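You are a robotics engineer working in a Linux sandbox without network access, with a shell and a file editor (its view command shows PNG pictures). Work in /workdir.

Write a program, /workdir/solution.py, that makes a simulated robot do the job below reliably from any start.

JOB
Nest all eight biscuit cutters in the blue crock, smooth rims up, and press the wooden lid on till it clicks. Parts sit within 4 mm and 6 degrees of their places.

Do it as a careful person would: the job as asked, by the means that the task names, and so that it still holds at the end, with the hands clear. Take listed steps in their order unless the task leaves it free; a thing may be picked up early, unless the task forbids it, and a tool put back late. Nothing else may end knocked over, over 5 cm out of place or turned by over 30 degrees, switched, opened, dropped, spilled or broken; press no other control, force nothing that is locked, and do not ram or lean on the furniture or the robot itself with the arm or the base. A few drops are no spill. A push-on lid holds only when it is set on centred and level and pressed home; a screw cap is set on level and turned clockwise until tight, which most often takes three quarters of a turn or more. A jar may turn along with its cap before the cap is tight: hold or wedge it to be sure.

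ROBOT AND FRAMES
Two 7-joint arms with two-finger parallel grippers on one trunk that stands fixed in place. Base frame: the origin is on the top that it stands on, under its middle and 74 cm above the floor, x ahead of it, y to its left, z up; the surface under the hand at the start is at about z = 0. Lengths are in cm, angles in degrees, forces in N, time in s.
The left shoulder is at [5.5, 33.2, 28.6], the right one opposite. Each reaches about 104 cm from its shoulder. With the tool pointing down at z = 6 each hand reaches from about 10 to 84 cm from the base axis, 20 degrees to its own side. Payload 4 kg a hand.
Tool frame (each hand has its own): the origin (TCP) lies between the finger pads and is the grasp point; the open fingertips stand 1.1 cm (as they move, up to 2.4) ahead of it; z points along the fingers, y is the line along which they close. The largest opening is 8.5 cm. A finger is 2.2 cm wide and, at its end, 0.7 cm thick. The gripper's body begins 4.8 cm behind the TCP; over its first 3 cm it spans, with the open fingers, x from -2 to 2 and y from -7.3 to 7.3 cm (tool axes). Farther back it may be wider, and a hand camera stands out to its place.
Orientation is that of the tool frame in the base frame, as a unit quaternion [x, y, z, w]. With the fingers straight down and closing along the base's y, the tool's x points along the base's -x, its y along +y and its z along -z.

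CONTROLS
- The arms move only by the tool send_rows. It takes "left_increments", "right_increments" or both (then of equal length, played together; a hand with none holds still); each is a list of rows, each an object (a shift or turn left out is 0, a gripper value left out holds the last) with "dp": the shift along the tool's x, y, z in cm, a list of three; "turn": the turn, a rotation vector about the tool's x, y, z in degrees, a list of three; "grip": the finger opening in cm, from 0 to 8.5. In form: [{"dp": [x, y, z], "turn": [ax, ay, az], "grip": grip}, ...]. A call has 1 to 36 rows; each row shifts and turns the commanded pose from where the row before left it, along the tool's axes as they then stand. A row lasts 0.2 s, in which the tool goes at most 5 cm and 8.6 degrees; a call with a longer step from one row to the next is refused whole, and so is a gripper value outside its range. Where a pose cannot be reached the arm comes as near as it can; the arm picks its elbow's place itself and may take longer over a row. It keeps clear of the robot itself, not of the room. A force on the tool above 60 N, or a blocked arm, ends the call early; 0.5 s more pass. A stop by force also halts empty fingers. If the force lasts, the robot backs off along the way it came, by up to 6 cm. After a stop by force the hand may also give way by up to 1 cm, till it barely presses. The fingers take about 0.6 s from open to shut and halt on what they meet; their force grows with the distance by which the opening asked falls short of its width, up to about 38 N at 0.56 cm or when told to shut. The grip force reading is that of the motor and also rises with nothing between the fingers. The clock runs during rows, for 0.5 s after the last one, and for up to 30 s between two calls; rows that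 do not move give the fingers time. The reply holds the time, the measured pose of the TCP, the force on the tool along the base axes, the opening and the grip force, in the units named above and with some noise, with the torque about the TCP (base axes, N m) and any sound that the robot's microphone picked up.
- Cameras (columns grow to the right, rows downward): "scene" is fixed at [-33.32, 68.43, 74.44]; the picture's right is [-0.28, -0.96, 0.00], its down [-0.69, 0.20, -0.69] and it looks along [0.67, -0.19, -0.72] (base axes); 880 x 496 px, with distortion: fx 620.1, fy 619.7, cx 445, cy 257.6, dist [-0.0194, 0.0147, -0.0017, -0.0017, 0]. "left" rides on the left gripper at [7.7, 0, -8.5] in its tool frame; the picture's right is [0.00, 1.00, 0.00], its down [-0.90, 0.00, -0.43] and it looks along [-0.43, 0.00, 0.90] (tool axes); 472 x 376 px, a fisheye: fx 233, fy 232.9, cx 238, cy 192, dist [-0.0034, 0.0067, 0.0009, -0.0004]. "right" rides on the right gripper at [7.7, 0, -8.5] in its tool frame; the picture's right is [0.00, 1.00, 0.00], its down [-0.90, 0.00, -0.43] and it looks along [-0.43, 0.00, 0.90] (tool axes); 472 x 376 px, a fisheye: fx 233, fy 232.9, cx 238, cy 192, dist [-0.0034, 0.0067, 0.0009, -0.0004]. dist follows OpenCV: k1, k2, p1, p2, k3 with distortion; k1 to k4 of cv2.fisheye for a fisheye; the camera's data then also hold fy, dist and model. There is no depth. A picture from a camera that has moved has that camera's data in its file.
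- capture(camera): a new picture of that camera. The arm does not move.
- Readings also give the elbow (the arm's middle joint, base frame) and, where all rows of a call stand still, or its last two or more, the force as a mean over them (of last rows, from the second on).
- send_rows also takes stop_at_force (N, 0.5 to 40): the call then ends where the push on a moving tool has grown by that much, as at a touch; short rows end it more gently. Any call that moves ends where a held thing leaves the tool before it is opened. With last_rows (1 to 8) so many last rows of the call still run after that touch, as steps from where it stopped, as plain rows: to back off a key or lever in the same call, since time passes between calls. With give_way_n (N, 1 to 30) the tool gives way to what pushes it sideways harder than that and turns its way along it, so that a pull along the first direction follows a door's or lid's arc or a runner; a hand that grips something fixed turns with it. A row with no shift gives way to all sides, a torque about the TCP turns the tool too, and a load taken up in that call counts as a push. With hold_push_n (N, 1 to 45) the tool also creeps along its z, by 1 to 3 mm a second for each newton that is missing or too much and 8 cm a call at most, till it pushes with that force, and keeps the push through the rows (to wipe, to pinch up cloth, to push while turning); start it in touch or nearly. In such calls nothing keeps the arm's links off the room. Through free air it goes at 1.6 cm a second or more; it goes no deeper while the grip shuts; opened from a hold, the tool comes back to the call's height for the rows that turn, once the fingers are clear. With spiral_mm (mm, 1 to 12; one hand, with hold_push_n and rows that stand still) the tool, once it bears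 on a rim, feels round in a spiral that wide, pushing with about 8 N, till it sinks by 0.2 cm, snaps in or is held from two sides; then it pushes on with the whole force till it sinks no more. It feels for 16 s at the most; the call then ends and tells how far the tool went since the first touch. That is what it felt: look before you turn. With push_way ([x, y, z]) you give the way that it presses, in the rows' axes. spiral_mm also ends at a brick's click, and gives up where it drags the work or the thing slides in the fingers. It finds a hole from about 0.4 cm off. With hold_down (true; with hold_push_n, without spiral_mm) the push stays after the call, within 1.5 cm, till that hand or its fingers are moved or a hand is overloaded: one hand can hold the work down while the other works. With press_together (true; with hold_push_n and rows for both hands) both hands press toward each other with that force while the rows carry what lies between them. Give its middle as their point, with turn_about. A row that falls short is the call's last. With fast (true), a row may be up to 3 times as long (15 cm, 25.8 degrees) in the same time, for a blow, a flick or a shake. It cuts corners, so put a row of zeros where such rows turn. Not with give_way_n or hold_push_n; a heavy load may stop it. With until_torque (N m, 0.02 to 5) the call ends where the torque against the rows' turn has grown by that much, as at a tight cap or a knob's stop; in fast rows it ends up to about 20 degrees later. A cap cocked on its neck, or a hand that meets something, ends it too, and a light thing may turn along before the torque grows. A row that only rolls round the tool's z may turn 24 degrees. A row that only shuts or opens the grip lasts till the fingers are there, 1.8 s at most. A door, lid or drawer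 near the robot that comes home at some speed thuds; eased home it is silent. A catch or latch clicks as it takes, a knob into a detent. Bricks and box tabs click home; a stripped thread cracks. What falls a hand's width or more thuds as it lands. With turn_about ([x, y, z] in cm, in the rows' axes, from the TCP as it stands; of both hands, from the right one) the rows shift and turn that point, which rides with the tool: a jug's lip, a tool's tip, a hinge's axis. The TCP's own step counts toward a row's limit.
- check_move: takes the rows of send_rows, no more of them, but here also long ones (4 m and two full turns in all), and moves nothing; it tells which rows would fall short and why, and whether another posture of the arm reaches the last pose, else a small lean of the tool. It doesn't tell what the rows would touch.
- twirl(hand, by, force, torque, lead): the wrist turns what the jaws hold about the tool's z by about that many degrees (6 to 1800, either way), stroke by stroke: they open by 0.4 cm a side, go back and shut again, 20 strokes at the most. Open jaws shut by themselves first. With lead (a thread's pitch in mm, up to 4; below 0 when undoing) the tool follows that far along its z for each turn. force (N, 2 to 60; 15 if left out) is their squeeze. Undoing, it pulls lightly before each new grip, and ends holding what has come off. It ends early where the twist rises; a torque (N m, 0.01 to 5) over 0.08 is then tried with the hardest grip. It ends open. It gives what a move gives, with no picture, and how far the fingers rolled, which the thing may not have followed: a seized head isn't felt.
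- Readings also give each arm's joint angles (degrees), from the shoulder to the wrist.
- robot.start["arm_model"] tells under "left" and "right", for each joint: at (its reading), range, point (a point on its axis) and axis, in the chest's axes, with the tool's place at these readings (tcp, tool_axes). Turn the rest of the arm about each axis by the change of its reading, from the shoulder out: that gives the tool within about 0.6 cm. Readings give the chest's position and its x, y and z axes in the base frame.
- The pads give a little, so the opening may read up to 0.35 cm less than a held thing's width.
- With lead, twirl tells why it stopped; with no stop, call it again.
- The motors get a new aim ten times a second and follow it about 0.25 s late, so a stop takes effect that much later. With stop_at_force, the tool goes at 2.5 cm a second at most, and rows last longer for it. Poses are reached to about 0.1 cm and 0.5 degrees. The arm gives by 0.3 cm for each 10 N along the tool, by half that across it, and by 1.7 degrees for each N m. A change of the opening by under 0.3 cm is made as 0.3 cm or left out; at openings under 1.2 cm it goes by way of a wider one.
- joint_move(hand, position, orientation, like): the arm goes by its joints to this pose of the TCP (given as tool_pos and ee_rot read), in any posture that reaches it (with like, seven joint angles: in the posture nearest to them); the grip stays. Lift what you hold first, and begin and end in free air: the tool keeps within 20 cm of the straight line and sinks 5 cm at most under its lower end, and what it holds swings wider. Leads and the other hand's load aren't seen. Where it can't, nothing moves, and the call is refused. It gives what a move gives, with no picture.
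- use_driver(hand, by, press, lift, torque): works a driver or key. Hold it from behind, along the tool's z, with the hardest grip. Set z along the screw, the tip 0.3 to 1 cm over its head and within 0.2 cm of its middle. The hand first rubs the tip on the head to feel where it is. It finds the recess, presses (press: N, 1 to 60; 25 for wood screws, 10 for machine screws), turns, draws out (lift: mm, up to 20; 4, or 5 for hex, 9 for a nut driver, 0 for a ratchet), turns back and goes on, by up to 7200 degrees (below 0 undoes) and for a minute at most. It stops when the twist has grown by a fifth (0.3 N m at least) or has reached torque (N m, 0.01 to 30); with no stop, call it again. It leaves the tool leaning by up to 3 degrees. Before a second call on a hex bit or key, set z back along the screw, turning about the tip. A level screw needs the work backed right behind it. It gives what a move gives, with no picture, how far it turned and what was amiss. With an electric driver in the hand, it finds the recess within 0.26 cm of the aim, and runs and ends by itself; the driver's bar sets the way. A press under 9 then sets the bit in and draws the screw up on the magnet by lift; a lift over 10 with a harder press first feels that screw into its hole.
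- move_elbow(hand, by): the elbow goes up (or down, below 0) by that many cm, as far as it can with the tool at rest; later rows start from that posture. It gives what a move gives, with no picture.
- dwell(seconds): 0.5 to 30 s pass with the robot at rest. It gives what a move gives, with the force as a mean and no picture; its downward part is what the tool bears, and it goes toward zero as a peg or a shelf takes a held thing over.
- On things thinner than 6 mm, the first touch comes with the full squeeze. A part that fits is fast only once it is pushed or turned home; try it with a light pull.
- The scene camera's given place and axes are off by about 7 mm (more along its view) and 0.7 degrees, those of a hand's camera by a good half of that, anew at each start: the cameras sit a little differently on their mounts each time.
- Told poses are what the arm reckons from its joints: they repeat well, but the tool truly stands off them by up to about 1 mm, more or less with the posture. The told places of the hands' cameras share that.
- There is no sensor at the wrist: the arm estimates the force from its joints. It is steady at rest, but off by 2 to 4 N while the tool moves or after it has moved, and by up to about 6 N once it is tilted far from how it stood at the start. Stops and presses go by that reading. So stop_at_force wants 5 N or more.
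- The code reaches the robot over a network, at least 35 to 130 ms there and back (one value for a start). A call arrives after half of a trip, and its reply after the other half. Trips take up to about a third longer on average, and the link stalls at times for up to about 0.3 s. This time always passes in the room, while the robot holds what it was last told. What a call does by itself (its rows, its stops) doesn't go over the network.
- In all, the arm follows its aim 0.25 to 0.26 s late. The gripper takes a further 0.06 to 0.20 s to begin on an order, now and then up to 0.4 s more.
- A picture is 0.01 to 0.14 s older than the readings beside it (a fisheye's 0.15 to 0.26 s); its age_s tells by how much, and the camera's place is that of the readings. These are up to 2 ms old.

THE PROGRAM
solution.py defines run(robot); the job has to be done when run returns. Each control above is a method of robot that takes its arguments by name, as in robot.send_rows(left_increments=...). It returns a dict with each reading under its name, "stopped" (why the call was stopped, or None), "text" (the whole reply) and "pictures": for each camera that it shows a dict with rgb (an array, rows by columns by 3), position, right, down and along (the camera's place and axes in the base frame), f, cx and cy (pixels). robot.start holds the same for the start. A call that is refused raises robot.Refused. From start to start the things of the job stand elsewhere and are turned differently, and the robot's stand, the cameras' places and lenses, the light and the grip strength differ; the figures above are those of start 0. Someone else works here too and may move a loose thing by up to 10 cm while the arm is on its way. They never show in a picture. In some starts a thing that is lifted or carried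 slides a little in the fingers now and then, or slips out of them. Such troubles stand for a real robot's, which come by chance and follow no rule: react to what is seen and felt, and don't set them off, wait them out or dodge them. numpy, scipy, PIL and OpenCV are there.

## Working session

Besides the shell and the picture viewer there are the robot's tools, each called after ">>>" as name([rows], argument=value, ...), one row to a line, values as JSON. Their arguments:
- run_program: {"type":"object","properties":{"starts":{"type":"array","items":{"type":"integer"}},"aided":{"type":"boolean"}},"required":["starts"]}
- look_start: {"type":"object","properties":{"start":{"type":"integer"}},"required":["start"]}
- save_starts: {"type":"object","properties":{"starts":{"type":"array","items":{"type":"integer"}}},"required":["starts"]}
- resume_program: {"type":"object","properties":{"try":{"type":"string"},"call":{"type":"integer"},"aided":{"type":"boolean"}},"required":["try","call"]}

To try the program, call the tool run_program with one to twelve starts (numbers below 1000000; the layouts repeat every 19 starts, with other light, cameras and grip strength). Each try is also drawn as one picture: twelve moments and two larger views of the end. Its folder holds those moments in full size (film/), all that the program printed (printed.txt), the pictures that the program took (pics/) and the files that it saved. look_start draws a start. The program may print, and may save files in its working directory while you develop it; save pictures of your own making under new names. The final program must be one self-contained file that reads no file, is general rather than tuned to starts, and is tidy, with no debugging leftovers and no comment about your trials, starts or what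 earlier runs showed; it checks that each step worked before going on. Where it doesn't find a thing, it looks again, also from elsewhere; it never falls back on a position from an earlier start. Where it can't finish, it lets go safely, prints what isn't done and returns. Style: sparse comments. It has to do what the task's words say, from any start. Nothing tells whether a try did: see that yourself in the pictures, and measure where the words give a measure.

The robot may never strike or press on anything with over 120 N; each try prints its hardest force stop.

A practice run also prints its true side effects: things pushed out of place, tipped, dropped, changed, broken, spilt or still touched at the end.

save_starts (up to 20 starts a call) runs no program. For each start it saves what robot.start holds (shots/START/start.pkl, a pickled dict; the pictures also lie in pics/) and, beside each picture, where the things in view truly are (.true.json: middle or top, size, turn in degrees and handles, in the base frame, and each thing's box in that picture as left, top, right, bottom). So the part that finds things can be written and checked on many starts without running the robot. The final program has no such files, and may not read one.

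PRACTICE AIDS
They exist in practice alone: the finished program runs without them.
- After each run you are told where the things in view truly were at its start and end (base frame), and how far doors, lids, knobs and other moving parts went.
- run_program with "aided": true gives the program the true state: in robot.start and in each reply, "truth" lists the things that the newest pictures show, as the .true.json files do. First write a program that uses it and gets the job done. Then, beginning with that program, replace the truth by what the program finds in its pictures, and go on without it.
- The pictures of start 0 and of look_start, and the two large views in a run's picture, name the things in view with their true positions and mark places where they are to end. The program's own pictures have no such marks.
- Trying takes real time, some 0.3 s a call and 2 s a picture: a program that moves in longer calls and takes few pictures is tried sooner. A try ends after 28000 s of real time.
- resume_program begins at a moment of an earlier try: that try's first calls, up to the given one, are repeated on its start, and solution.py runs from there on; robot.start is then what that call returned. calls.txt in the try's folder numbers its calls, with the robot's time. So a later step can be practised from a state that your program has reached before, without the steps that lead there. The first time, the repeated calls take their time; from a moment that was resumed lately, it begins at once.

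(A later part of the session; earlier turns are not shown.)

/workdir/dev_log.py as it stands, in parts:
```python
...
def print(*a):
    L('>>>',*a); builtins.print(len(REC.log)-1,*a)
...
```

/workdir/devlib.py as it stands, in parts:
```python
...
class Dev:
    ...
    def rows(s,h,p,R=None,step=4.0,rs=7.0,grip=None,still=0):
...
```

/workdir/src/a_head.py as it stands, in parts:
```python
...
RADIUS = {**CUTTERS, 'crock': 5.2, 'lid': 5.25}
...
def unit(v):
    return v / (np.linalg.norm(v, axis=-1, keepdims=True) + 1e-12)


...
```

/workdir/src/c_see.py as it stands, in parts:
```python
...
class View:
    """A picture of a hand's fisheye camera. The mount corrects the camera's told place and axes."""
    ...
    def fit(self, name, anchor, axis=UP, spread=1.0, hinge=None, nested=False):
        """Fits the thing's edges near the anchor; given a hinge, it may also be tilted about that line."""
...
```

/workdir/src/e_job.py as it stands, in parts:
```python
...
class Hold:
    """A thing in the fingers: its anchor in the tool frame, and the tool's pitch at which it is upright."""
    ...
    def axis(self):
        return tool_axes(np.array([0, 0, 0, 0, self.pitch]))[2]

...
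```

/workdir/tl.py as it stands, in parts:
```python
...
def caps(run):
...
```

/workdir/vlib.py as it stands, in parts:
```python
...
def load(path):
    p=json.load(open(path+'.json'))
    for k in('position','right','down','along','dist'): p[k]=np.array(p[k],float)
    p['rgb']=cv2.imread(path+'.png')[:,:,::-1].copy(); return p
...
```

>>> run_program(starts=[34,29,41,42,44,45,47,49,50,52,54,55], aided=true)

```text
start 34: the program ran to its end; ended at 379 s after 268 calls; force stops 0; side effects: none; picture: runs/009_start34/film.png
truly, at the start (base frame, cm): stoneware crock middle [10.0, 64.4, 2.2], turned -28.0 degrees; white biscuit cutter middle [51.7, 57.4, 1.6], turned 108.0 degrees; teal biscuit cutter middle [37.2, 54.4, 1.6], turned 29.0 degrees; green biscuit cutter middle [54.3, 43.2, 1.6], turned 22.0 degrees; yellow biscuit cutter middle [22.6, 62.4, 1.6], turned -159.0 degrees; orange biscuit cutter middle [20.4, 39.0, 1.6], turned 32.0 degrees; red biscuit cutter middle [31.9, 30.8, 1.6], turned 68.0 degrees; pink biscuit cutter middle [40.8, 64.2, 1.6], turned -72.0 degrees; purple biscuit cutter middle [33.5, 41.2, 1.6], turned 152.0 degrees; wooden lid middle [53.7, 29.8, 1.8], turned 101.0 degrees; gingerbread door gable middle [42.4, 11.2, 5.2], turned -90.0 degrees; gingerbread side wall middle [38.6, 11.2, 3.6], turned -90.0 degrees; gingerbread side wall middle [34.8, 11.2, 3.6], turned -90.0 degrees; gingerbread back gable middle [46.2, 11.2, 5.2], turned -90.0 degrees; wall biscuit holder middle [40.5, 11.2, 0.9], turned -90.0 degrees; slate platter middle [37.0, -11.0, 1.2], turned -90.0 degrees
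truly, at the end (base frame, cm): stoneware crock middle [10.0, 64.3, 2.2], turned -28.0 degrees; wooden lid middle [10.0, 64.3, 5.4], turned 101.0 degrees; orange lollipop middle [34.8, -30.2, 3.4], turned -90.0 degrees; gingerbread roof panel middle [27.0, -33.2, 1.1], turned 0.0 degrees; garden biscuit holder middle [40.5, -33.2, 1.2], turned -90.0 degrees; striped candy stick middle [24.0, -11.0, 1.2], turned 0.0 degrees; slate platter middle [37.0, -11.0, 1.2], turned -90.0 degrees; stick rest middle [24.0, -11.0, 0.6], turned -90.0 degrees
268 DONE

start 29: the program ran to its end; ended at 381 s after 266 calls; force stops 0; side effects: none; picture: runs/009_start29/film.png
truly, at the start (base frame, cm): stoneware crock middle [20.6, 35.6, 2.2], turned -1.0 degrees; white biscuit cutter middle [45.1, 23.5, 1.6], turned -102.0 degrees; teal biscuit cutter middle [43.0, 37.7, 1.6], turned 89.0 degrees; green biscuit cutter middle [39.3, 9.6, 1.6], turned 52.0 degrees; yellow biscuit cutter middle [24.3, 18.9, 1.6], turned -127.0 degrees; orange biscuit cutter middle [27.2, -2.4, 1.6], turned 42.0 degrees; red biscuit cutter middle [33.7, 21.2, 1.6], turned 88.0 degrees; pink biscuit cutter middle [18.5, 7.3, 1.6], turned -178.0 degrees; purple biscuit cutter middle [28.4, 27.0, 1.6], turned 113.0 degrees; wooden lid middle [52.0, 3.9, 1.8], turned -170.0 degrees; gingerbread door gable middle [42.4, -13.8, 5.2], turned -90.0 degrees; gingerbread back gable middle [46.2, -13.8, 5.2], turned -90.0 degrees; gingerbread side wall middle [38.6, -13.8, 3.6], turned -90.0 degrees; gingerbread side wall middle [34.8, -13.8, 3.6], turned -90.0 degrees; wall biscuit holder middle [40.5, -13.8, 0.9], turned -90.0 degrees; gingerbread roof panel middle [27.0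, -13.8, 1.1], turned 0.0 degrees
truly, at the end (base frame, cm): stoneware crock middle [20.7, 35.5, 2.2], turned -1.0 degrees; white biscuit cutter middle [20.8, 35.4, 2.6], turned -71.0 degrees; teal biscuit cutter middle [20.9, 35.5, 2.6], turned 105.0 degrees; green biscuit cutter middle [21.0, 35.5, 2.6], turned 53.0 degrees; yellow biscuit cutter middle [21.0, 35.6, 2.6], turned -127.0 degrees; orange biscuit cutter middle [21.0, 35.5, 2.6], turned -178.0 degrees; red biscuit cutter middle [21.0, 35.5, 2.6], turned 88.0 degrees; pink biscuit cutter middle [21.0, 35.4, 2.6], turned -177.0 degrees; purple biscuit cutter middle [21.0, 35.5, 2.6], turned 112.0 degrees; wooden lid middle [20.7, 35.5, 5.4], turned -160.0 degrees
266 DONE

start 41: the program ran to its end; ended at 363 s after 263 calls; force stops 0; side effects: none; picture: runs/009_start41/film.png
truly, at the start (base frame, cm): stoneware crock middle [35.1, 13.3, 2.2], turned -98.0 degrees; white biscuit cutter middle [58.8, 21.0, 1.6], turned 72.0 degrees; teal biscuit cutter middle [45.4, 28.3, 1.6], turned -99.0 degrees; green biscuit cutter middle [23.1, 3.5, 1.6], turned 173.0 degrees; yellow biscuit cutter middle [21.1, 22.6, 1.6], turned -123.0 degrees; orange biscuit cutter middle [31.0, -5.9, 1.6], turned 40.0 degrees; red biscuit cutter middle [21.6, 11.7, 1.6], turned 55.0 degrees; pink biscuit cutter middle [31.3, 39.9, 1.6], turned 100.0 degrees; purple biscuit cutter middle [42.2, -0.2, 1.6], turned -164.0 degrees; wooden lid middle [58.5, 3.2, 1.8], turned 45.0 degrees; gingerbread door gable middle [42.4, -18.8, 5.2], turned -90.0 degrees; gingerbread side wall middle [38.6, -18.8, 3.6], turned -90.0 degrees; gingerbread side wall middle [34.8, -18.8, 3.6], turned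 -90.0 degrees; gingerbread back gable middle [46.2, -18.8, 5.2], turned -90.0 degrees; wall biscuit holder middle [40.5, -18.8, 0.9], turned -90.0 degrees; gingerbread roof panel middle [27.0, -18.8, 1.1], turned 0.0 degrees
truly, at the end (base frame, cm): stoneware crock middle [35.1, 13.4, 2.2], turned -98.0 degrees; white biscuit cutter middle [35.1, 13.3, 2.6], turned 74.0 degrees; teal biscuit cutter middle [35.0, 13.2, 2.6], turned -105.0 degrees; green biscuit cutter middle [34.9, 13.3, 2.6], turned 172.0 degrees; yellow biscuit cutter middle [35.1, 13.3, 2.6], turned -121.0 degrees; orange biscuit cutter middle [35.1, 13.3, 2.6], turned 39.0 degrees; red biscuit cutter middle [35.1, 13.3, 2.6], turned 53.0 degrees; pink biscuit cutter middle [35.1, 13.2, 2.6], turned 104.0 degrees; purple biscuit cutter middle [35.1, 13.3, 2.6], turned -166.0 degrees; wooden lid middle [35.1, 13.4, 5.4], turned 45.0 degrees; gingerbread side wall middle [34.8, -18.8, 3.6], turned -90.0 degrees; gingerbread side wall middle [38.6, -18.8, 3.6], turned -90.0 degrees; gingerbread door gable middle [42.4, -18.8, 5.2], turned -90.0 degrees; gingerbread back gable middle [46.2, -18.8, 5.2], turned -90.0 degrees; wall biscuit holder middle [40.5, -18.8, 0.9], turned -90.0 degrees; gingerbread roof panel middle [27.0, -18.8, 1.1], turned 0.0 degrees
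263 DONE

start 42: the program ran to its end; ended at 358 s after 265 calls; force stops 0; side effects: none; picture: runs/009_start42/film.png
truly, at the start (base frame, cm): stoneware crock middle [36.2, 13.0, 2.2], turned -104.0 degrees; white biscuit cutter middle [49.3, 34.7, 1.6], turned -135.0 degrees; teal biscuit cutter middle [32.7, 29.4, 1.6], turned 35.0 degrees; green biscuit cutter middle [33.5, -0.9, 1.6], turned 130.0 degrees; yellow biscuit cutter middle [37.2, 40.3, 1.6], turned 166.0 degrees; orange biscuit cutter middle [19.5, 6.4, 1.6], turned -138.0 degrees; red biscuit cutter middle [43.2, 1.1, 1.6], turned -55.0 degrees; pink biscuit cutter middle [21.9, 26.9, 1.6], turned 52.0 degrees; purple biscuit cutter middle [14.4, 14.8, 1.6], turned 5.0 degrees; wooden lid middle [60.6, 3.4, 1.8], turned -139.0 degrees; gingerbread door gable middle [42.4, -18.8, 5.2], turned -90.0 degrees; gingerbread side wall middle [38.6, -18.8, 3.6], turned -90.0 degrees; gingerbread side wall middle [34.8, -18.8, 3.6], turned -90.0 degrees; gingerbread back gable middle [46.2, -18.8, 5.2], turned -90.0 degrees; wall biscuit holder middle [40.5, -18.8, 0.9], turned -90.0 degrees; gingerbread roof panel middle [27.0, -18.8, 1.1], turned 0.0 degrees
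truly, at the end (base frame, cm): stoneware crock middle [36.2, 13.0, 2.2], turned -104.0 degrees; white biscuit cutter middle [36.1, 13.0, 2.6], turned -173.0 degrees; teal biscuit cutter middle [36.0, 13.0, 2.6], turned 36.0 degrees; green biscuit cutter middle [36.0, 13.1, 2.6], turned 130.0 degrees; yellow biscuit cutter middle [36.1, 13.1, 2.6], turned -178.0 degrees; orange biscuit cutter middle [36.1, 13.1, 2.6], turned -136.0 degrees; red biscuit cutter middle [36.1, 13.0, 2.6], turned -56.0 degrees; pink biscuit cutter middle [36.1, 13.0, 2.6], turned 53.0 degrees; purple biscuit cutter middle [36.1, 13.0, 2.6], turned 9.0 degrees; wooden lid middle [36.2, 13.0, 5.4], turned -139.0 degrees; gingerbread door gable middle [42.4, -18.8, 5.2], turned -90.0 degrees; gingerbread side wall middle [34.8, -18.8, 3.6], turned -90.0 degrees; gingerbread side wall middle [38.6, -18.8, 3.6], turned -90.0 degrees; gingerbread back gable middle [46.2, -18.8, 5.2], turned -90.0 degrees; wall biscuit holder middle [40.5, -18.8, 0.9], turned -90.0 degrees; gingerbread roof panel middle [27.0, -18.8, 1.1], turned 0.0 degrees
265 DONE

start 44: the program ran to its end; ended at 393 s after 283 calls; force stops 0; side effects: none; picture: runs/009_start44/film.png
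truly, at the start (base frame, cm): stoneware crock middle [39.0, 21.0, 2.2], turned 76.0 degrees; white biscuit cutter middle [58.4, 23.1, 1.6], turned 30.0 degrees; teal biscuit cutter middle [37.7, 39.1, 1.6], turned -94.0 degrees; green biscuit cutter middle [40.1, -3.4, 1.6], turned -92.0 degrees; yellow biscuit cutter middle [17.2, 37.8, 1.6], turned 100.0 degrees; orange biscuit cutter middle [27.1, 3.5, 1.6], turned 44.0 degrees; red biscuit cutter middle [26.1, 18.6, 1.6], turned 177.0 degrees; pink biscuit cutter middle [25.3, 31.3, 1.6], turned 95.0 degrees; purple biscuit cutter middle [19.6, 1.9, 1.6], turned -133.0 degrees; wooden lid middle [55.8, -1.6, 1.8], turned 130.0 degrees; gingerbread door gable middle [42.4, -18.8, 5.2], turned -90.0 degrees; gingerbread side wall middle [38.6, -18.8, 3.6], turned -90.0 degrees; gingerbread side wall middle [34.8, -18.8, 3.6], turned -90.0 degrees; gingerbread back gable middle [46.2, -18.8, 5.2], turned -90.0 degrees; wall biscuit holder middle [40.5, -18.8, 0.9], turned -90.0 degrees; gingerbread roof panel middle [27.0, -18.8, 1.1], turned 0.0 degrees
truly, at the end (base frame, cm): stoneware crock middle [39.0, 21.0, 2.2], turned 76.0 degrees; white biscuit cutter middle [39.0, 20.9, 2.6], turned 30.0 degrees; teal biscuit cutter middle [39.0, 20.8, 2.6], turned -93.0 degrees; green biscuit cutter middle [39.0, 20.8, 2.6], turned -92.0 degrees; yellow biscuit cutter middle [39.0, 20.8, 2.6], turned 101.0 degrees; orange biscuit cutter middle [39.1, 20.8, 2.6], turned 45.0 degrees; red biscuit cutter middle [39.1, 20.8, 2.6], turned 178.0 degrees; pink biscuit cutter middle [39.1, 20.9, 2.6], turned 98.0 degrees; purple biscuit cutter middle [39.1, 20.9, 2.6], turned -136.0 degrees; wooden lid middle [39.0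, 21.0, 5.4], turned 130.0 degrees; gingerbread door gable middle [42.4, -18.8, 5.2], turned -90.0 degrees; gingerbread side wall middle [38.6, -18.8, 3.6], turned -90.0 degrees; gingerbread side wall middle [34.8, -18.8, 3.6], turned -90.0 degrees; gingerbread back gable middle [46.2, -18.8, 5.2], turned -90.0 degrees; wall biscuit holder middle [40.5, -18.8, 0.9], turned -90.0 degrees
51 Trouble: the fingers missed teal
283 DONE

start 45: the program ran to its end; ended at 380 s after 264 calls; force stops 0; side effects: none; picture: runs/009_start45/film.png
truly, at the start (base frame, cm): stoneware crock middle [30.2, 16.6, 2.2], turned 176.0 degrees; white biscuit cutter middle [17.6, 27.1, 1.6], turned -116.0 degrees; teal biscuit cutter middle [43.6, 14.8, 1.6], turned -48.0 degrees; green biscuit cutter middle [55.2, 14.7, 1.6], turned -114.0 degrees; yellow biscuit cutter middle [43.5, 38.0, 1.6], turned 169.0 degrees; orange biscuit cutter middle [31.9, 6.4, 1.6], turned -91.0 degrees; red biscuit cutter middle [51.7, 24.7, 1.6], turned -104.0 degrees; pink biscuit cutter middle [14.0, 10.3, 1.6], turned -121.0 degrees; purple biscuit cutter middle [21.9, 1.8, 1.6], turned 37.0 degrees; wooden lid middle [53.2, 0.6, 1.8], turned -155.0 degrees; gingerbread door gable middle [42.4, -18.8, 5.2], turned -90.0 degrees; gingerbread side wall middle [38.6, -18.8, 3.6], turned -90.0 degrees; gingerbread side wall middle [34.8, -18.8, 3.6], turned -90.0 degrees; gingerbread back gable middle [46.2, -18.8, 5.2], turned -90.0 degrees; wall biscuit holder middle [40.5, -18.8, 0.9], turned -90.0 degrees; gingerbread roof panel middle [27.0, -18.8, 1.1], turned 0.0 degrees
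truly, at the end (base frame, cm): stoneware crock middle [30.2, 16.6, 2.2], turned 176.0 degrees; white biscuit cutter middle [30.2, 16.4, 2.6], turned -116.0 degrees; teal biscuit cutter middle [30.2, 16.5, 2.6], turned -48.0 degrees; yellow biscuit cutter middle [30.2, 16.4, 2.6], turned 140.0 degrees; orange biscuit cutter middle [30.2, 16.4, 2.6], turned -92.0 degrees; red biscuit cutter middle [30.2, 16.5, 2.6], turned -106.0 degrees; pink biscuit cutter middle [30.3, 16.4, 2.6], turned -120.0 degrees; purple biscuit cutter middle [30.2, 16.5, 2.6], turned 50.0 degrees; wooden lid middle [30.2, 16.6, 5.4], turned -155.0 degrees; gingerbread side wall middle [34.8, -18.8, 3.6], turned -90.0 degrees; gingerbread side wall middle [38.6, -18.8, 3.6], turned -90.0 degrees; gingerbread roof panel middle [27.0, -18.8, 1.1], turned 0.0 degrees; gingerbread door gable middle [42.4, -18.8, 5.2], turned -90.0 degrees; wall biscuit holder middle [40.5, -18.8, 0.9], turned -90.0 degrees; gingerbread back gable middle [46.2, -18.8, 5.2], turned -90.0 degrees
264 DONE

start 47: the program ran to its end; ended at 361 s after 265 calls; force stops 0; side effects: none; picture: runs/009_start47/film.png
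truly, at the start (base frame, cm): stoneware crock middle [35.4, 12.9, 2.2], turned 167.0 degrees; white biscuit cutter middle [56.3, 21.5, 1.6], turned -68.0 degrees; teal biscuit cutter middle [19.9, 17.6, 1.6], turned -62.0 degrees; green biscuit cutter middle [43.2, 25.0, 1.6], turned 4.0 degrees; yellow biscuit cutter middle [31.5, 35.8, 1.6], turned 59.0 degrees; orange biscuit cutter middle [37.5, -0.7, 1.6], turned 107.0 degrees; red biscuit cutter middle [32.9, 24.0, 1.6], turned -158.0 degrees; pink biscuit cutter middle [19.1, 5.5, 1.6], turned 62.0 degrees; purple biscuit cutter middle [23.2, 33.3, 1.6], turned 57.0 degrees; wooden lid middle [55.3, 5.4, 1.8], turned 61.0 degrees; gingerbread door gable middle [42.4, -18.8, 5.2], turned -90.0 degrees; gingerbread side wall middle [38.6, -18.8, 3.6], turned -90.0 degrees; gingerbread side wall middle [34.8, -18.8, 3.6], turned -90.0 degrees; gingerbread back gable middle [46.2, -18.8, 5.2], turned -90.0 degrees; wall biscuit holder middle [40.5, -18.8, 0.9], turned -90.0 degrees; gingerbread roof panel middle [27.0, -18.8, 1.1], turned 0.0 degrees
truly, at the end (base frame, cm): stoneware crock middle [35.5, 12.9, 2.2], turned 167.0 degrees; white biscuit cutter middle [35.5, 12.9, 2.6], turned -68.0 degrees; teal biscuit cutter middle [35.5, 12.9, 2.6], turned -61.0 degrees; green biscuit cutter middle [35.5, 12.9, 2.6], turned 5.0 degrees; yellow biscuit cutter middle [35.5, 12.9, 2.6], turned 57.0 degrees; orange biscuit cutter middle [35.6, 12.9, 2.6], turned 105.0 degrees; red biscuit cutter middle [35.5, 12.9, 2.6], turned -160.0 degrees; pink biscuit cutter middle [35.5, 12.9, 2.6], turned 57.0 degrees; purple biscuit cutter middle [35.5, 12.9, 2.6], turned 52.0 degrees; wooden lid middle [35.5,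 12.9, 5.4], turned 61.0 degrees; gingerbread side wall middle [34.8, -18.8, 3.6], turned -90.0 degrees; gingerbread side wall middle [38.6, -18.8, 3.6], turned -90.0 degrees; gingerbread door gable middle [42.4, -18.8, 5.2], turned -90.0 degrees; gingerbread back gable middle [46.2, -18.8, 5.2], turned -90.0 degrees; wall biscuit holder middle [40.5, -18.8, 0.9], turned -90.0 degrees; gingerbread roof panel middle [27.0, -18.8, 1.1], turned 0.0 degrees
265 DONE

start 49: the program ran to its end; ended at 366 s after 263 calls; force stops 0; side effects: none; picture: runs/009_start49/film.png
truly, at the start (base frame, cm): stoneware crock middle [36.2, 13.7, 2.2], turned -91.0 degrees; white biscuit cutter middle [51.8, 29.3, 1.6], turned -80.0 degrees; teal biscuit cutter middle [36.0, 33.5, 1.6], turned -123.0 degrees; green biscuit cutter middle [17.8, 5.0, 1.6], turned -116.0 degrees; yellow biscuit cutter middle [15.9, 29.1, 1.6], turned 43.0 degrees; orange biscuit cutter middle [29.8, -5.0, 1.6], turned -91.0 degrees; red biscuit cutter middle [26.3, 38.9, 1.6], turned 120.0 degrees; pink biscuit cutter middle [21.9, 18.6, 1.6], turned 130.0 degrees; purple biscuit cutter middle [44.8, 20.8, 1.6], turned 62.0 degrees; wooden lid middle [54.5, 9.0, 1.8], turned 111.0 degrees; gingerbread door gable middle [42.4, -18.8, 5.2], turned -90.0 degrees; gingerbread side wall middle [38.6, -18.8, 3.6], turned -90.0 degrees; gingerbread side wall middle [34.8, -18.8, 3.6], turned -90.0 degrees; gingerbread back gable middle [46.2, -18.8, 5.2], turned -90.0 degrees; wall biscuit holder middle [40.5, -18.8, 0.9], turned -90.0 degrees; gingerbread roof panel middle [27.0, -18.8, 1.1], turned 0.0 degrees
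truly, at the end (base frame, cm): stoneware crock middle [36.2, 13.7, 2.2], turned -91.0 degrees; white biscuit cutter middle [36.1, 13.7, 2.6], turned -81.0 degrees; teal biscuit cutter middle [36.1, 13.7, 2.6], turned -124.0 degrees; green biscuit cutter middle [36.1, 13.6, 2.6], turned -115.0 degrees; yellow biscuit cutter middle [36.2, 13.5, 2.6], turned 42.0 degrees; orange biscuit cutter middle [36.2, 13.5, 2.6], turned -91.0 degrees; red biscuit cutter middle [36.2, 13.6, 2.6], turned 116.0 degrees; pink biscuit cutter middle [36.2, 13.6, 2.6], turned 131.0 degrees; purple biscuit cutter middle [36.2, 13.7, 2.6], turned 59.0 degrees; wooden lid middle [36.2, 13.7, 5.4], turned 111.0 degrees; gingerbread side wall middle [34.8, -18.8, 3.6], turned -90.0 degrees; gingerbread door gable middle [42.4, -18.8, 5.2], turned -90.0 degrees; gingerbread side wall middle [38.6, -18.8, 3.6], turned -90.0 degrees; gingerbread back gable middle [46.2, -18.8, 5.2], turned -90.0 degrees; wall biscuit holder middle [40.5, -18.8, 0.9], turned -90.0 degrees; gingerbread roof panel middle [27.0, -18.8, 1.1], turned 0.0 degrees
263 DONE

start 50: the program ran to its end; ended at 377 s after 267 calls; force stops 0; side effects: none; picture: runs/009_start50/film.png
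truly, at the start (base frame, cm): stoneware crock middle [42.1, 14.5, 2.2], turned 171.0 degrees; white biscuit cutter middle [59.5, 31.2, 1.6], turned -6.0 degrees; teal biscuit cutter middle [36.8, 37.1, 1.6], turned 147.0 degrees; green biscuit cutter middle [22.8, 2.1, 1.6], turned 31.0 degrees; yellow biscuit cutter middle [24.8, 38.3, 1.6], turned 49.0 degrees; orange biscuit cutter middle [36.4, -4.9, 1.6], turned -113.0 degrees; red biscuit cutter middle [44.5, 26.3, 1.6], turned 37.0 degrees; pink biscuit cutter middle [14.4, 16.3, 1.6], turned 175.0 degrees; purple biscuit cutter middle [20.8, 21.6, 1.6], turned 38.0 degrees; wooden lid middle [51.9, -0.6, 1.8], turned -166.0 degrees; gingerbread door gable middle [42.4, -18.8, 5.2], turned -90.0 degrees; gingerbread side wall middle [38.6, -18.8, 3.6], turned -90.0 degrees; gingerbread side wall middle [34.8, -18.8, 3.6], turned -90.0 degrees; gingerbread back gable middle [46.2, -18.8, 5.2], turned -90.0 degrees; wall biscuit holder middle [40.5, -18.8, 0.9], turned -90.0 degrees; gingerbread roof panel middle [27.0, -18.8, 1.1], turned 0.0 degrees
truly, at the end (base frame, cm): stoneware crock middle [42.1, 14.4, 2.2], turned 171.0 degrees; white biscuit cutter middle [42.1, 14.4, 2.6], turned -21.0 degrees; teal biscuit cutter middle [42.1, 14.4, 2.6], turned 145.0 degrees; green biscuit cutter middle [42.0, 14.5, 2.6], turned 24.0 degrees; yellow biscuit cutter middle [42.1, 14.4, 2.6], turned 49.0 degrees; orange biscuit cutter middle [42.2, 14.5, 2.6], turned -114.0 degrees; red biscuit cutter middle [42.0, 14.5, 2.6], turned 39.0 degrees; pink biscuit cutter middle [42.0, 14.5, 2.6], turned -175.0 degrees; purple biscuit cutter middle [42.0, 14.5, 2.6], turned 37.0 degrees; wooden lid middle [42.1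, 14.4, 5.4], turned -166.0 degrees; gingerbread door gable middle [42.4, -18.8, 5.2], turned -90.0 degrees; gingerbread back gable middle [46.2, -18.8, 5.2], turned -90.0 degrees; gingerbread side wall middle [38.6, -18.8, 3.6], turned -90.0 degrees; gingerbread side wall middle [34.8, -18.8, 3.6], turned -90.0 degrees; wall biscuit holder middle [40.5, -18.8, 0.9], turned -90.0 degrees; gingerbread roof panel middle [27.0, -18.8, 1.1], turned 0.0 degrees
267 DONE

start 52: the program ran to its end; ended at 400 s after 279 calls; force stops 0; side effects: none; picture: runs/009_start52/film.png
truly, at the start (base frame, cm): stoneware crock middle [33.8, 18.3, 2.2], turned -73.0 degrees; white biscuit cutter middle [54.6, 31.8, 1.6], turned 85.0 degrees; teal biscuit cutter middle [39.7, 34.4, 1.6], turned -85.0 degrees; green biscuit cutter middle [49.9, -3.0, 1.6], turned -75.0 degrees; yellow biscuit cutter middle [29.5, 34.1, 1.6], turned -175.0 degrees; orange biscuit cutter middle [25.8, -6.1, 1.6], turned -79.0 degrees; red biscuit cutter middle [20.1, 38.8, 1.6], turned -85.0 degrees; pink biscuit cutter middle [40.1, 4.8, 1.6], turned -80.0 degrees; purple biscuit cutter middle [10.0, 21.4, 1.6], turned -81.0 degrees; wooden lid middle [59.9, 12.1, 1.8], turned 77.0 degrees; gingerbread door gable middle [42.4, -18.8, 5.2], turned -90.0 degrees; gingerbread side wall middle [38.6, -18.8, 3.6], turned -90.0 degrees; gingerbread side wall middle [34.8, -18.8, 3.6], turned -90.0 degrees; gingerbread back gable middle [46.2, -18.8, 5.2], turned -90.0 degrees; wall biscuit holder middle [40.5, -18.8, 0.9], turned -90.0 degrees; gingerbread roof panel middle [27.0, -18.8, 1.1], turned 0.0 degrees
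truly, at the end (base frame, cm): stoneware crock middle [33.7, 18.2, 2.2], turned -73.0 degrees; white biscuit cutter middle [33.6, 18.2, 2.6], turned 55.0 degrees; teal biscuit cutter middle [33.6, 18.1, 2.6], turned -83.0 degrees; green biscuit cutter middle [33.5, 18.1, 2.6], turned -74.0 degrees; yellow biscuit cutter middle [33.5, 18.1, 2.6], turned -175.0 degrees; orange biscuit cutter middle [33.5, 18.0, 2.6], turned -81.0 degrees; red biscuit cutter middle [33.5, 18.0, 2.6], turned -69.0 degrees; pink biscuit cutter middle [33.5, 18.0, 2.6], turned -83.0 degrees; purple biscuit cutter middle [33.6, 18.0, 2.6], turned -84.0 degrees; wooden lid middle [33.7, 18.2, 5.4], turned 81.0 degrees; gingerbread side wall middle [34.8, -18.8, 3.6], turned -90.0 degrees; gingerbread side wall middle [38.6, -18.8, 3.6], turned -90.0 degrees; gingerbread door gable middle [42.4, -18.8, 5.2], turned -90.0 degrees; gingerbread back gable middle [46.2, -18.8, 5.2], turned -90.0 degrees; wall biscuit holder middle [40.5, -18.8, 0.9], turned -90.0 degrees; gingerbread roof panel middle [27.0, -18.8, 1.1], turned 0.0 degrees
162 Trouble: the fingers missed red
279 DONE

start 54: the program ran to its end; ended at 371 s after 263 calls; force stops 0; side effects: none; picture: runs/009_start54/film.png
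truly, at the start (base frame, cm): stoneware crock middle [33.6, 16.8, 2.2], turned -92.0 degrees; white biscuit cutter middle [48.8, 21.9, 1.6], turned 4.0 degrees; teal biscuit cutter middle [16.6, 29.8, 1.6], turned 173.0 degrees; green biscuit cutter middle [28.9, 2.9, 1.6], turned 103.0 degrees; yellow biscuit cutter middle [34.0, 37.5, 1.6], turned 108.0 degrees; orange biscuit cutter middle [33.5, 28.6, 1.6], turned -159.0 degrees; red biscuit cutter middle [17.4, 10.7, 1.6], turned 60.0 degrees; pink biscuit cutter middle [42.2, 7.1, 1.6], turned -163.0 degrees; purple biscuit cutter middle [22.6, -4.8, 1.6], turned 176.0 degrees; wooden lid middle [54.7, -1.0, 1.8], turned -55.0 degrees; gingerbread door gable middle [42.4, -18.8, 5.2], turned -90.0 degrees; gingerbread side wall middle [38.6, -18.8, 3.6], turned -90.0 degrees; gingerbread side wall middle [34.8, -18.8, 3.6], turned -90.0 degrees; gingerbread back gable middle [46.2, -18.8, 5.2], turned -90.0 degrees; wall biscuit holder middle [40.5, -18.8, 0.9], turned -90.0 degrees; gingerbread roof panel middle [27.0, -18.8, 1.1], turned 0.0 degrees
truly, at the end (base frame, cm): stoneware crock middle [33.6, 16.8, 2.2], turned -92.0 degrees; white biscuit cutter middle [33.5, 16.8, 2.6], turned 5.0 degrees; teal biscuit cutter middle [33.5, 16.7, 2.6], turned 172.0 degrees; green biscuit cutter middle [33.5, 16.7, 2.6], turned 104.0 degrees; yellow biscuit cutter middle [33.6, 16.8, 2.6], turned 78.0 degrees; orange biscuit cutter middle [33.7, 16.9, 2.6], turned -160.0 degrees; red biscuit cutter middle [33.6, 16.8, 2.6], turned 58.0 degrees; pink biscuit cutter middle [33.6, 16.8, 2.6], turned -163.0 degrees; purple biscuit cutter middle [33.6, 16.8, 2.6], turned 178.0 degrees; wooden lid middle [33.6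, 16.8, 5.4], turned -55.0 degrees; gingerbread side wall middle [34.8, -18.8, 3.6], turned -90.0 degrees; gingerbread side wall middle [38.6, -18.8, 3.6], turned -90.0 degrees; gingerbread door gable middle [42.4, -18.8, 5.2], turned -90.0 degrees; gingerbread back gable middle [46.2, -18.8, 5.2], turned -90.0 degrees; wall biscuit holder middle [40.5, -18.8, 0.9], turned -90.0 degrees; gingerbread roof panel middle [27.0, -18.8, 1.1], turned 0.0 degrees
263 DONE

start 55: the program ran to its end; ended at 352 s after 266 calls; force stops 0; side effects: none; picture: runs/009_start55/film.png
truly, at the start (base frame, cm): stoneware crock middle [37.7, 20.2, 2.2], turned -110.0 degrees; white biscuit cutter middle [58.5, 30.9, 1.6], turned 145.0 degrees; teal biscuit cutter middle [31.9, 36.8, 1.6], turned 122.0 degrees; green biscuit cutter middle [25.0, 14.7, 1.6], turned -9.0 degrees; yellow biscuit cutter middle [16.1, 23.8, 1.6], turned -70.0 degrees; orange biscuit cutter middle [25.7, 25.6, 1.6], turned 64.0 degrees; red biscuit cutter middle [30.5, -1.2, 1.6], turned -4.0 degrees; pink biscuit cutter middle [25.0, 7.0, 1.6], turned -15.0 degrees; purple biscuit cutter middle [16.1, 3.7, 1.6], turned 12.0 degrees; wooden lid middle [54.9, 4.7, 1.8], turned -102.0 degrees; gingerbread door gable middle [42.4, -18.8, 5.2], turned -90.0 degrees; gingerbread side wall middle [38.6, -18.8, 3.6], turned -90.0 degrees; gingerbread side wall middle [34.8, -18.8, 3.6], turned -90.0 degrees; gingerbread back gable middle [46.2, -18.8, 5.2], turned -90.0 degrees; wall biscuit holder middle [40.5, -18.8, 0.9], turned -90.0 degrees; gingerbread roof panel middle [27.0, -18.8, 1.1], turned 0.0 degrees
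truly, at the end (base frame, cm): stoneware crock middle [39.5, 14.9, 2.2], turned -110.0 degrees; white biscuit cutter middle [39.4, 14.9, 2.6], turned 131.0 degrees; teal biscuit cutter middle [39.5, 15.0, 2.6], turned 121.0 degrees; green biscuit cutter middle [39.6, 14.9, 2.6], turned -10.0 degrees; yellow biscuit cutter middle [39.6, 14.9, 2.6], turned -69.0 degrees; orange biscuit cutter middle [39.6, 15.0, 2.6], turned 64.0 degrees; red biscuit cutter middle [39.6, 15.0, 2.6], turned -4.0 degrees; pink biscuit cutter middle [39.6, 15.0, 2.6], turned -12.0 degrees; purple biscuit cutter middle [39.5, 14.9, 2.6], turned 11.0 degrees; wooden lid middle [39.5, 14.9, 5.4], turned -102.0 degrees; gingerbread door gable middle [42.4, -18.8, 5.2], turned -90.0 degrees; gingerbread side wall middle [38.6, -18.8, 3.6], turned -90.0 degrees; gingerbread back gable middle [46.2, -18.8, 5.2], turned -90.0 degrees; gingerbread side wall middle [34.8, -18.8, 3.6], turned -90.0 degrees; wall biscuit holder middle [40.5, -18.8, 0.9], turned -90.0 degrees; gingerbread roof panel middle [27.0, -18.8, 1.1], turned 0.0 degrees
266 DONE
```

```bash
cd /workdir && python3 ev.py 009 && grep -h "stopped" runs/009*/dev.txt | grep -v "close/move" | cut -c1-220
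```

```text
== runs/009_start29 267
  slide 252 joint_move:close/line_up/travel/swing lid [-0.87 -0.   -0.11] tilt 0 w 2.45
  slide 261 send_rows:close lid [ 0.   -0.03 -0.04] tilt 6 w 2.48
  slide 263 send_rows:close lid [-0.02  0.07 -0.26] tilt 0 w 2.45
== runs/009_start34 269
  slide 30 joint_move:nest/line_up/travel/swing white [ 0.01  0.02 -0.06] tilt 5 w 8.24
  slide 31 joint_move:nest/line_up/travel/swing white [-0.07 -0.02  0.08] tilt 0 w 8.24
  slide 265 send_rows:close lid [-0.03 -0.04 -0.23] tilt 0 w 2.48
== runs/009_start41 264
  slide 55 joint_move:nest/line_up/travel/swing teal [-0.    0.02 -0.26] tilt 1 w 7.4
  slide 111 joint_move:nest/line_up/travel/swing yellow [-0.05  0.09 -0.42] tilt 0 w 5.8
== runs/009_start42 266
== runs/009_start44 284
  moved 48 49 send_rows:pick/move teal [37.7 39.1  1.6] [44.2 32.4  1.6] tilt 0 tcp [37.79 39.1   5.69]
== runs/009_start45 265
== runs/009_start47 266
== runs/009_start49 264
  slide 167 joint_move:nest/line_up/travel/swing red [-0.04  0.06 -0.62] tilt 3 w 4.16
== runs/009_start50 268
  moved 41 42 joint_move:pick/travel/swing teal [36.8 37.1  1.6] [44.1 35.   1.6] tilt 0 tcp [30.84 30.96  6.96]
== runs/009_start52 280
  slide 55 joint_move:nest/line_up/travel/swing teal [-0.03 -0.03 -0.22] tilt 1 w 7.39
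  moved 159 160 send_rows:pick/move red [20.1 38.8  1.6] [20.1 31.9  1.6] tilt 0 tcp [20.37 38.43  6.37]
== runs/009_start54 264
  slide 260 send_rows:close lid [-0.09 -0.02 -0.31] tilt 0 w 2.49
== runs/009_start55 267
  moved 13 14 joint_move:pick/travel/swing crock [37.7 20.2  2.2] [39.6 15.   2.2] tilt 0 tcp [50.02 27.42  6.77]
```

```bash
cd /workdir && tail -n 27 runs/009_start29/dev.txt | cut -c1-260; grep -h -E "HELD.*(teal|yellow)" runs/009_start41/dev.txt;  grep -h -E "HELD.*red" runs/009_start49/dev.txt; grep -h -E "HELD.*teal" runs/009_start52/dev.txt; grep -E "^(16[4-9]|17[0-9]) " runs/009_start49/dev.txt | cut -c1-200
```

```text
239  345.9 r pick/travel/swing            [53.01 -3.06  7.63] ph -0 [32 47  0 80  0 53 65] w 3.82 F [-2.2, 3.2, -2.3]    
      see 241 [ 0.08 -0.2  -0.32 -0.    0.2  -0.24] [73.9 50.4] lid[ 0.04 -0.04]
242  349.0 r pick/move                    [52.01  3.9   7.53] ph -0 [38 50  0 72  0 58 58] w 3.82 F [-1.6, 1.1, -1.9]    
      see 244 [ 0.08 -0.2  -0.32 -0.    0.2  -0.24] [73.9 50.4] lid[0.05 0.  ]
245  351.8 r pick/move                    [52.03  3.85  6.71] ph -0 [38 51  0 72  0 56 59] w 3.82 F [-2.4, 1.1, -2.0]    
246  354.0 r pick/move                    [52.07  3.86  4.07] ph -0 [38 53  0 73  1 53 58] w 3.82 F [-1.7, 1.9, -0.8]    
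247  355.2 r pick/grip                    [52.07  3.87  4.1 ] ph -0 [38 53  0 73  1 53 58] w 2.48 F [-1.8, 2.4, -1.0]    
      see 249 [ 0.08 -0.2  -0.32 -0.    0.2  -0.24] [73.9 50.4] 
      HELD grasp lid [-0.  -0.   2.9] [0.02 0.09 0.11] -0.0 s0.29 [0.01 0.08 0.08] -0.8 s0.28 true [0.03 0.02 0.  ] 0
250  357.9 r pick/move                    [52.11  3.85  7.12] ph -0 [38 51 -1 72  1 57 58] w 2.48 F [-0.2, 0.6, -2.8] | lid [ 0.05 -0.01  0.02] t0   
251  359.5 r pick/move                    [52.02  3.88  9.64] ph -0 [38 49 -1 71  1 60 58] w 2.48 F [-0.9, 1.5, -2.5] | lid [ 0.03 -0.02  0.04] t0   
252  362.2 r close/line_up/travel/swing   [21.61 28.74 11.23] ph -0 [76 54  0 56  0 70 22] w 2.45 F [-0.8, 2.3, -2.0] | lid [-0.84 -0.02 -0.07] t0   
      see 254 [ 0.08 -0.2  -0.32 -0.    0.2  -0.24] [73.9 50.4] crock[ 0.09 -0.  ]
      HELD look lid [-0.  -0.   2.9] [-0.83  0.05 -0.01] -0.0 s0.32 [-0.83  0.04 -0.01] -0.2 s0.32 true [-0.82  0.05 -0.06] 0
255  365.5 r close/line_up/move           [20.63 35.61 11.2 ] ph -0 [78 67  0 27  0 85 20] w 2.45 F [-1.8, 1.5, -0.5] | lid [-0.82  0.06 -0.1 ] t0   
      see 257 [ 0.08 -0.2  -0.32 -0.    0.2  -0.24] [73.9 50.4] 
      HELD over lid [-0.  -0.   2.9] [-0.83  0.03 -0.04] -0.0 s0.32 [-0.84  0.03 -0.06] -0.6 s0.32 true [-0.78  0.03 -0.03] 0
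258  368.1 r close/line_up/move           [20.67 35.61  9.15] ph -0 [78 68  0 30  0 82 20] w 2.45 F [-1.1, 3.3, -1.9] | lid [-0.81  0.02 -0.05] t0   
259  369.3 r close/line_up/move           [20.62 35.61  8.86] ph -0 [78 68  0 30  0 82 20] w 2.45 F [-1.0, 1.9, -0.4] | lid [-0.82  0.07 -0.04] t0   
260  371.1 r close/move                   [20.66 35.66  8.45] ph -0 [78 68  0 30  0 82 20] w 2.45 F [-0.3, 0.5, 0.2] | lid [-0.77  0.04 -0.05] t0  stopped in row 6 (right hand): the force on the tool changed by as much as was asked; the commanded pose now l 
261  372.6 r close                        [20.81 35.83  8.12] ph 1 [77 68  0 31  0 80 20] w 2.48 F [-0.2, -3.1, 18.0] | lid [-0.76  0.01 -0.09] t6   
262  374.2 r close                        [20.74 35.96  8.07] ph 1 [78 68  0 31  0 80 20] w 2.45 F [-1.5, -6.7, 29.7] | lid [-0.79 -0.03 -0.04] t6   
263  375.9 r close                        [20.55 36.36  7.42] ph 1 [78 69  0 30  0 79 20] w 2.45 F [-4.0, 0.7, 29.4] | lid [-0.81  0.04 -0.3 ] t0 snap  
264  377.3 r close/let_go/grip            [20.53 36.4   7.4 ] ph 1 [78 70  0 30  0 80 20] w 3.31 F [0.0, 1.6, -1.2]    
265  379.5 r close/let_go/move            [20.75 35.63  8.01] ph -0 [78 69  0 30  0 81 20] w 3.24 F [-1.1, 2.5, -2.8]    
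266  381.3 r move                         [20.76 35.63 16.12] ph -0 [78 67  0 19  0 94 20] w 3.24 F [-2.2, 3.7, -3.0]    
>>> DONE
      HELD grasp teal [0.04 0.   0.25] [-0.02  0.05 -0.07] -0.0 s0.51 [-0.02  0.05 -0.03] 1.2 s0.52 true [ 0.05 -0.03  0.01] 0
      HELD look teal [0.04 0.   0.25] [-0.11  0.03 -0.42] -0.0 s0.58 [-0.12  0.03 -0.4 ] 0.3 s0.59 true [-0.07 -0.03 -0.31] 1
      HELD over teal [0.04 0.   0.25] [-0.09  0.01 -0.41] 0.0 s0.55 [-0.12  0.01 -0.47] -1.5 s0.56 true [-0.07 -0.06 -0.3 ] 1
      HELD grasp yellow [0.04 0.   0.6 ] [-0.02  0.03 -0.03] 0.0 s0.55 [ 0.01  0.04 -0.07] -2.1 s0.57 true [0.02 0.01 0.  ] 0
      HELD look yellow [0.04 0.   0.6 ] [ 0.06  0.03 -0.51] 0.0 s0.54 [ 0.02  0.01 -0.45] 0.8 s0.54 true [ 0.06 -0.07 -0.34] 0
      HELD over yellow [0.04 0.   0.6 ] [ 0.05 -0.02 -0.42] 0.0 s0.57 [ 0.04 -0.02 -0.41] 0.2 s0.57 true [ 0.07 -0.   -0.35] 0
      HELD grasp red [-0.12 -0.    1.22] [ 0.04 -0.03 -0.07] -0.0 s0.44 [ 0.04 -0.03 -0.07] -0.4 s0.44 true [ 0.1  -0.02  0.06] 0
      HELD look red [-0.12 -0.    1.22] [-0.14 -0.02 -0.63] -0.0 s0.56 [-0.13 -0.02 -0.63] 0.2 s0.56 true [ 0.01  0.03 -0.59] 3
      HELD over red [-0.12 -0.    1.22] [-0.05 -0.03 -0.66] -0.0 s0.45 [-0.05 -0.03 -0.71] -3.7 s0.47 true [ 0.   -0.03 -0.59] 3
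      HELD grasp teal [-0.01  0.    0.22] [ 0.03 -0.05 -0.09] 0.0 s0.46 [ 0.02 -0.06 -0.06] 1.0 s0.47 true [-0.03 -0.04 -0.01] 0
      HELD look teal [-0.01  0.    0.22] [ 0.03 -0.03 -0.35] 0.0 s0.55 [ 0.03 -0.03 -0.32] 0.7 s0.55 true [-0.06  0.02 -0.26] 0
      HELD over teal [-0.01  0.    0.22] [ 0.   -0.01 -0.4 ] 0.0 s0.54 [ 0.03  0.01 -0.45] -0.7 s0.54 true [-0.06  0.08 -0.25] 1
165  240.6 r pick/move                    [26.47 38.34  7.21] ph 30 [ 70  57   7  67 -40  38  66] w 4.2 F [-0.8, 0.3, -1.6] | red [ 0.09 -0.03  0.02] t0   
166  242.0 r pick/move                    [26.48 38.43  9.75] ph 30 [ 70  55   8  66 -38  41  63] w 4.2 F [-0.7, 1.8, 0.0] | red [ 0.08 -0.04  0.06] t0   
167  245.2 r nest/line_up/travel/swing    [38.44  5.05 10.63] ph 30 [ 30  36  -2 108 -49  37 113] w 4.16 F [0.8, 1.2, -0.4] | red [ 0.03  0.02 -0.57] t3   
170  248.4 r nest/line_up/move            [36.26 13.05 10.63] ph 30 [ 41  38  -1 102 -48  35 102] w 4.16 F [0.5, 0.4, 0.1] | red [ 0.04  0.   -0.57] t3   
173  251.0 r nest/line_up/move            [36.24 13.    9.26] ph 30 [ 40  40  -3 102 -50  33 104] w 4.16 F [1.3, 0.2, -0.1] | red [-0.02  0.01 -0.57] t3   
174  252.2 r nest/line_up/move            [36.25 13.11  8.94] ph 30 [ 40  40  -3 102 -50  33 104] w 4.16 F [0.7, -0.4, 0.4] | red [-0.02 -0.   -0.59] t3   
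175  254.1 r nest/move                    [36.3  13.04  7.19] ph 30 [ 39  42  -5 103 -51  31 107] w 4.16 F [0.1, 0.1, 0.1] | red [ 0.05  0.07 -0.6 ] t3   
176  255.1 r nest/let_go/grip             [36.3  13.04  7.18] ph 30 [ 39  42  -5 103 -51  31 107] w 5.08 F [0.0, 0.1, 0.2]    
177  257.2 r nest/let_go/move             [36.27 13.01 10.66] ph 30 [ 40  38  -2 102 -48  35 102] w 5.08 F [0.4, 2.3, -0.2]    
178  259.2 r nest/move                    [38.38  5.04 10.71] ph 30 [ 30  36  -3 108 -49  37 112] w 5.08 F [0.0, 0.5, 0.2]    
```

```bash
cd /workdir && cat > t18.py <<'EOF'
from tl import *
import glob
out=[]
for run in sorted(glob.glob('runs/00[89]*')):
    run=run[5:]
    if run=='008_start34': continue
    log=pickle.load(open(f'runs/{run}/log.pkl','rb')); ref=None
    for c in caps(run):
        if not c['hold']: continue
        s=c['side']; p=np.array(c['last'][s+'_tool_pos']); R=Rotation.from_quat(c['last'][s+'_ee_rot']).as_matrix(); h=Hold(**c['hold'])
        if h.name not in c['T']: continue
        kind='grasp' if c['tag'].startswith('pick') else 'over' if log[c['i']-2][0].endswith('move') else 'look'
        out.append(dict(run=run,i=c['i'],kind=kind,pic=c['pic'],mount=c['mount'],gain=c['gain'],p=p,R=R,h=c['hold'],true=(c['T'][h.name]-p)@R))
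pickle.dump(out,open('held.pkl','wb')); print(len(out))
EOF
python3 t18.py
cat > t19.py <<'EOF'
from tl import *
D=pickle.load(open('held.pkl','rb')); rows=[]
for d in D:
    h=Hold(**d['h']); v=View(d['pic'],d['mount'],d['gain']); p,R=d['p'],d['R']
    f=v.fit(h.name,p+R@h.anchor,R@h.axis,1.0); a=(f.anchor-p)@R; ray=unit(f.anchor-v.position)@R; ac=np.array([ray[2],0,-ray[0]])
    g=v.fit(h.name,f.anchor,R@h.axis,0.3,R[:,1]); ax=g.axis@R; tilt=np.degrees(np.arctan2(ax[0],-ax[2]))-h.pitch
    if d['kind']=='grasp': ref=a,d['true'],tilt
    slide=d['true']-ref[1]
    if np.linalg.norm(slide[[0,2]])<0.2: slide=slide*0
    e=a-ref[0]-slide; e0=a-h.anchor-slide
    rows.append((h.name,h.pitch,d['kind'],e@ac,e@ray,e0@ac,e0@ray,tilt-ref[2],f.score,d['run'],d['i']))
pickle.dump(rows,open('rows.pkl','wb'))
for n in RADIUS:
    for lab,sel in(('neg',lambda p:p<-5),('pos',lambda p:p>=-5)):
        A=np.array([r[3:9] for r in rows if r[0]==n and sel(r[1]) and r[2]!='grasp'])
        if len(A): print(f'{n:7s}',lab,len(A),'rms',np.sqrt((A[:,:5]**2).mean(0)),'max',abs(A[:,:5]).max(0),'mean',A[:,:4].mean(0),'score %.2f'%A[:,5].min())
EOF
python3 t19.py
```

```text
447
white   pos 35 rms [0.04 0.04 0.08 0.12 1.58] max [0.11 0.13 0.19 0.24 4.78] mean [-0.    0.02 -0.06 -0.1 ] score 0.34
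teal    pos 34 rms [0.03 0.04 0.06 0.1  0.94] max [0.06 0.08 0.16 0.17 2.7 ] mean [ 0.01 -0.03 -0.03 -0.09] score 0.46
green   neg 6 rms [0.06 0.18 0.03 0.19 0.63] max [0.11 0.3  0.05 0.32 1.03] mean [0.04 0.08 0.   0.14] score 0.37
green   pos 28 rms [0.03 0.05 0.05 0.1  0.6 ] max [0.09 0.14 0.1  0.17 1.12] mean [-0.01 -0.03 -0.05 -0.09] score 0.38
yellow  neg 8 rms [0.05 0.17 0.06 0.13 0.49] max [0.08 0.41 0.1  0.31 0.78] mean [-0.02  0.02 -0.01  0.03] score 0.44
yellow  pos 26 rms [0.04 0.08 0.05 0.1  1.37] max [0.12 0.22 0.09 0.24 3.18] mean [-0.   -0.02 -0.02 -0.05] score 0.47
orange  neg 8 rms [0.04 0.17 0.04 0.16 0.72] max [0.07 0.38 0.1  0.31 1.15] mean [ 0.03  0.12 -0.02  0.13] score 0.30
orange  pos 24 rms [0.03 0.11 0.05 0.11 0.84] max [0.06 0.25 0.09 0.24 1.64] mean [-0.01 -0.01 -0.04 -0.  ] score 0.36
red     neg 4 rms [0.02 0.15 0.01 0.22 1.14] max [0.03 0.29 0.01 0.27 1.67] mean [-0.01 -0.07 -0.    0.19] score 0.34
red     pos 28 rms [0.03 0.12 0.04 0.11 1.44] max [0.06 0.31 0.11 0.24 3.48] mean [-0.   -0.03 -0.03 -0.01] score 0.43
pink    neg 4 rms [0.07 0.29 0.02 0.55 1.23] max [0.09 0.55 0.03 0.75 1.87] mean [-0.01  0.09 -0.    0.51] score 0.36
pink    pos 28 rms [0.03 0.12 0.05 0.12 1.59] max [0.05 0.24 0.09 0.3  4.08] mean [-0.   -0.07 -0.04  0.05] score 0.42
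purple  neg 6 rms [0.03 0.77 0.04 0.21 0.77] max [0.05 1.37 0.07 0.34 1.36] mean [-0.01 -0.5  -0.03  0.17] score 0.44
purple  pos 26 rms [0.03 0.13 0.04 0.21 3.74] max [ 0.08  0.29  0.08  0.41 12.66] mean [ 0.    0.01 -0.04  0.17] score 0.34
lid     pos 32 rms [0.04 0.06 0.03 0.09 0.73] max [0.1  0.16 0.07 0.22 1.52] mean [-0.02  0.05 -0.02  0.07] score 0.31
```

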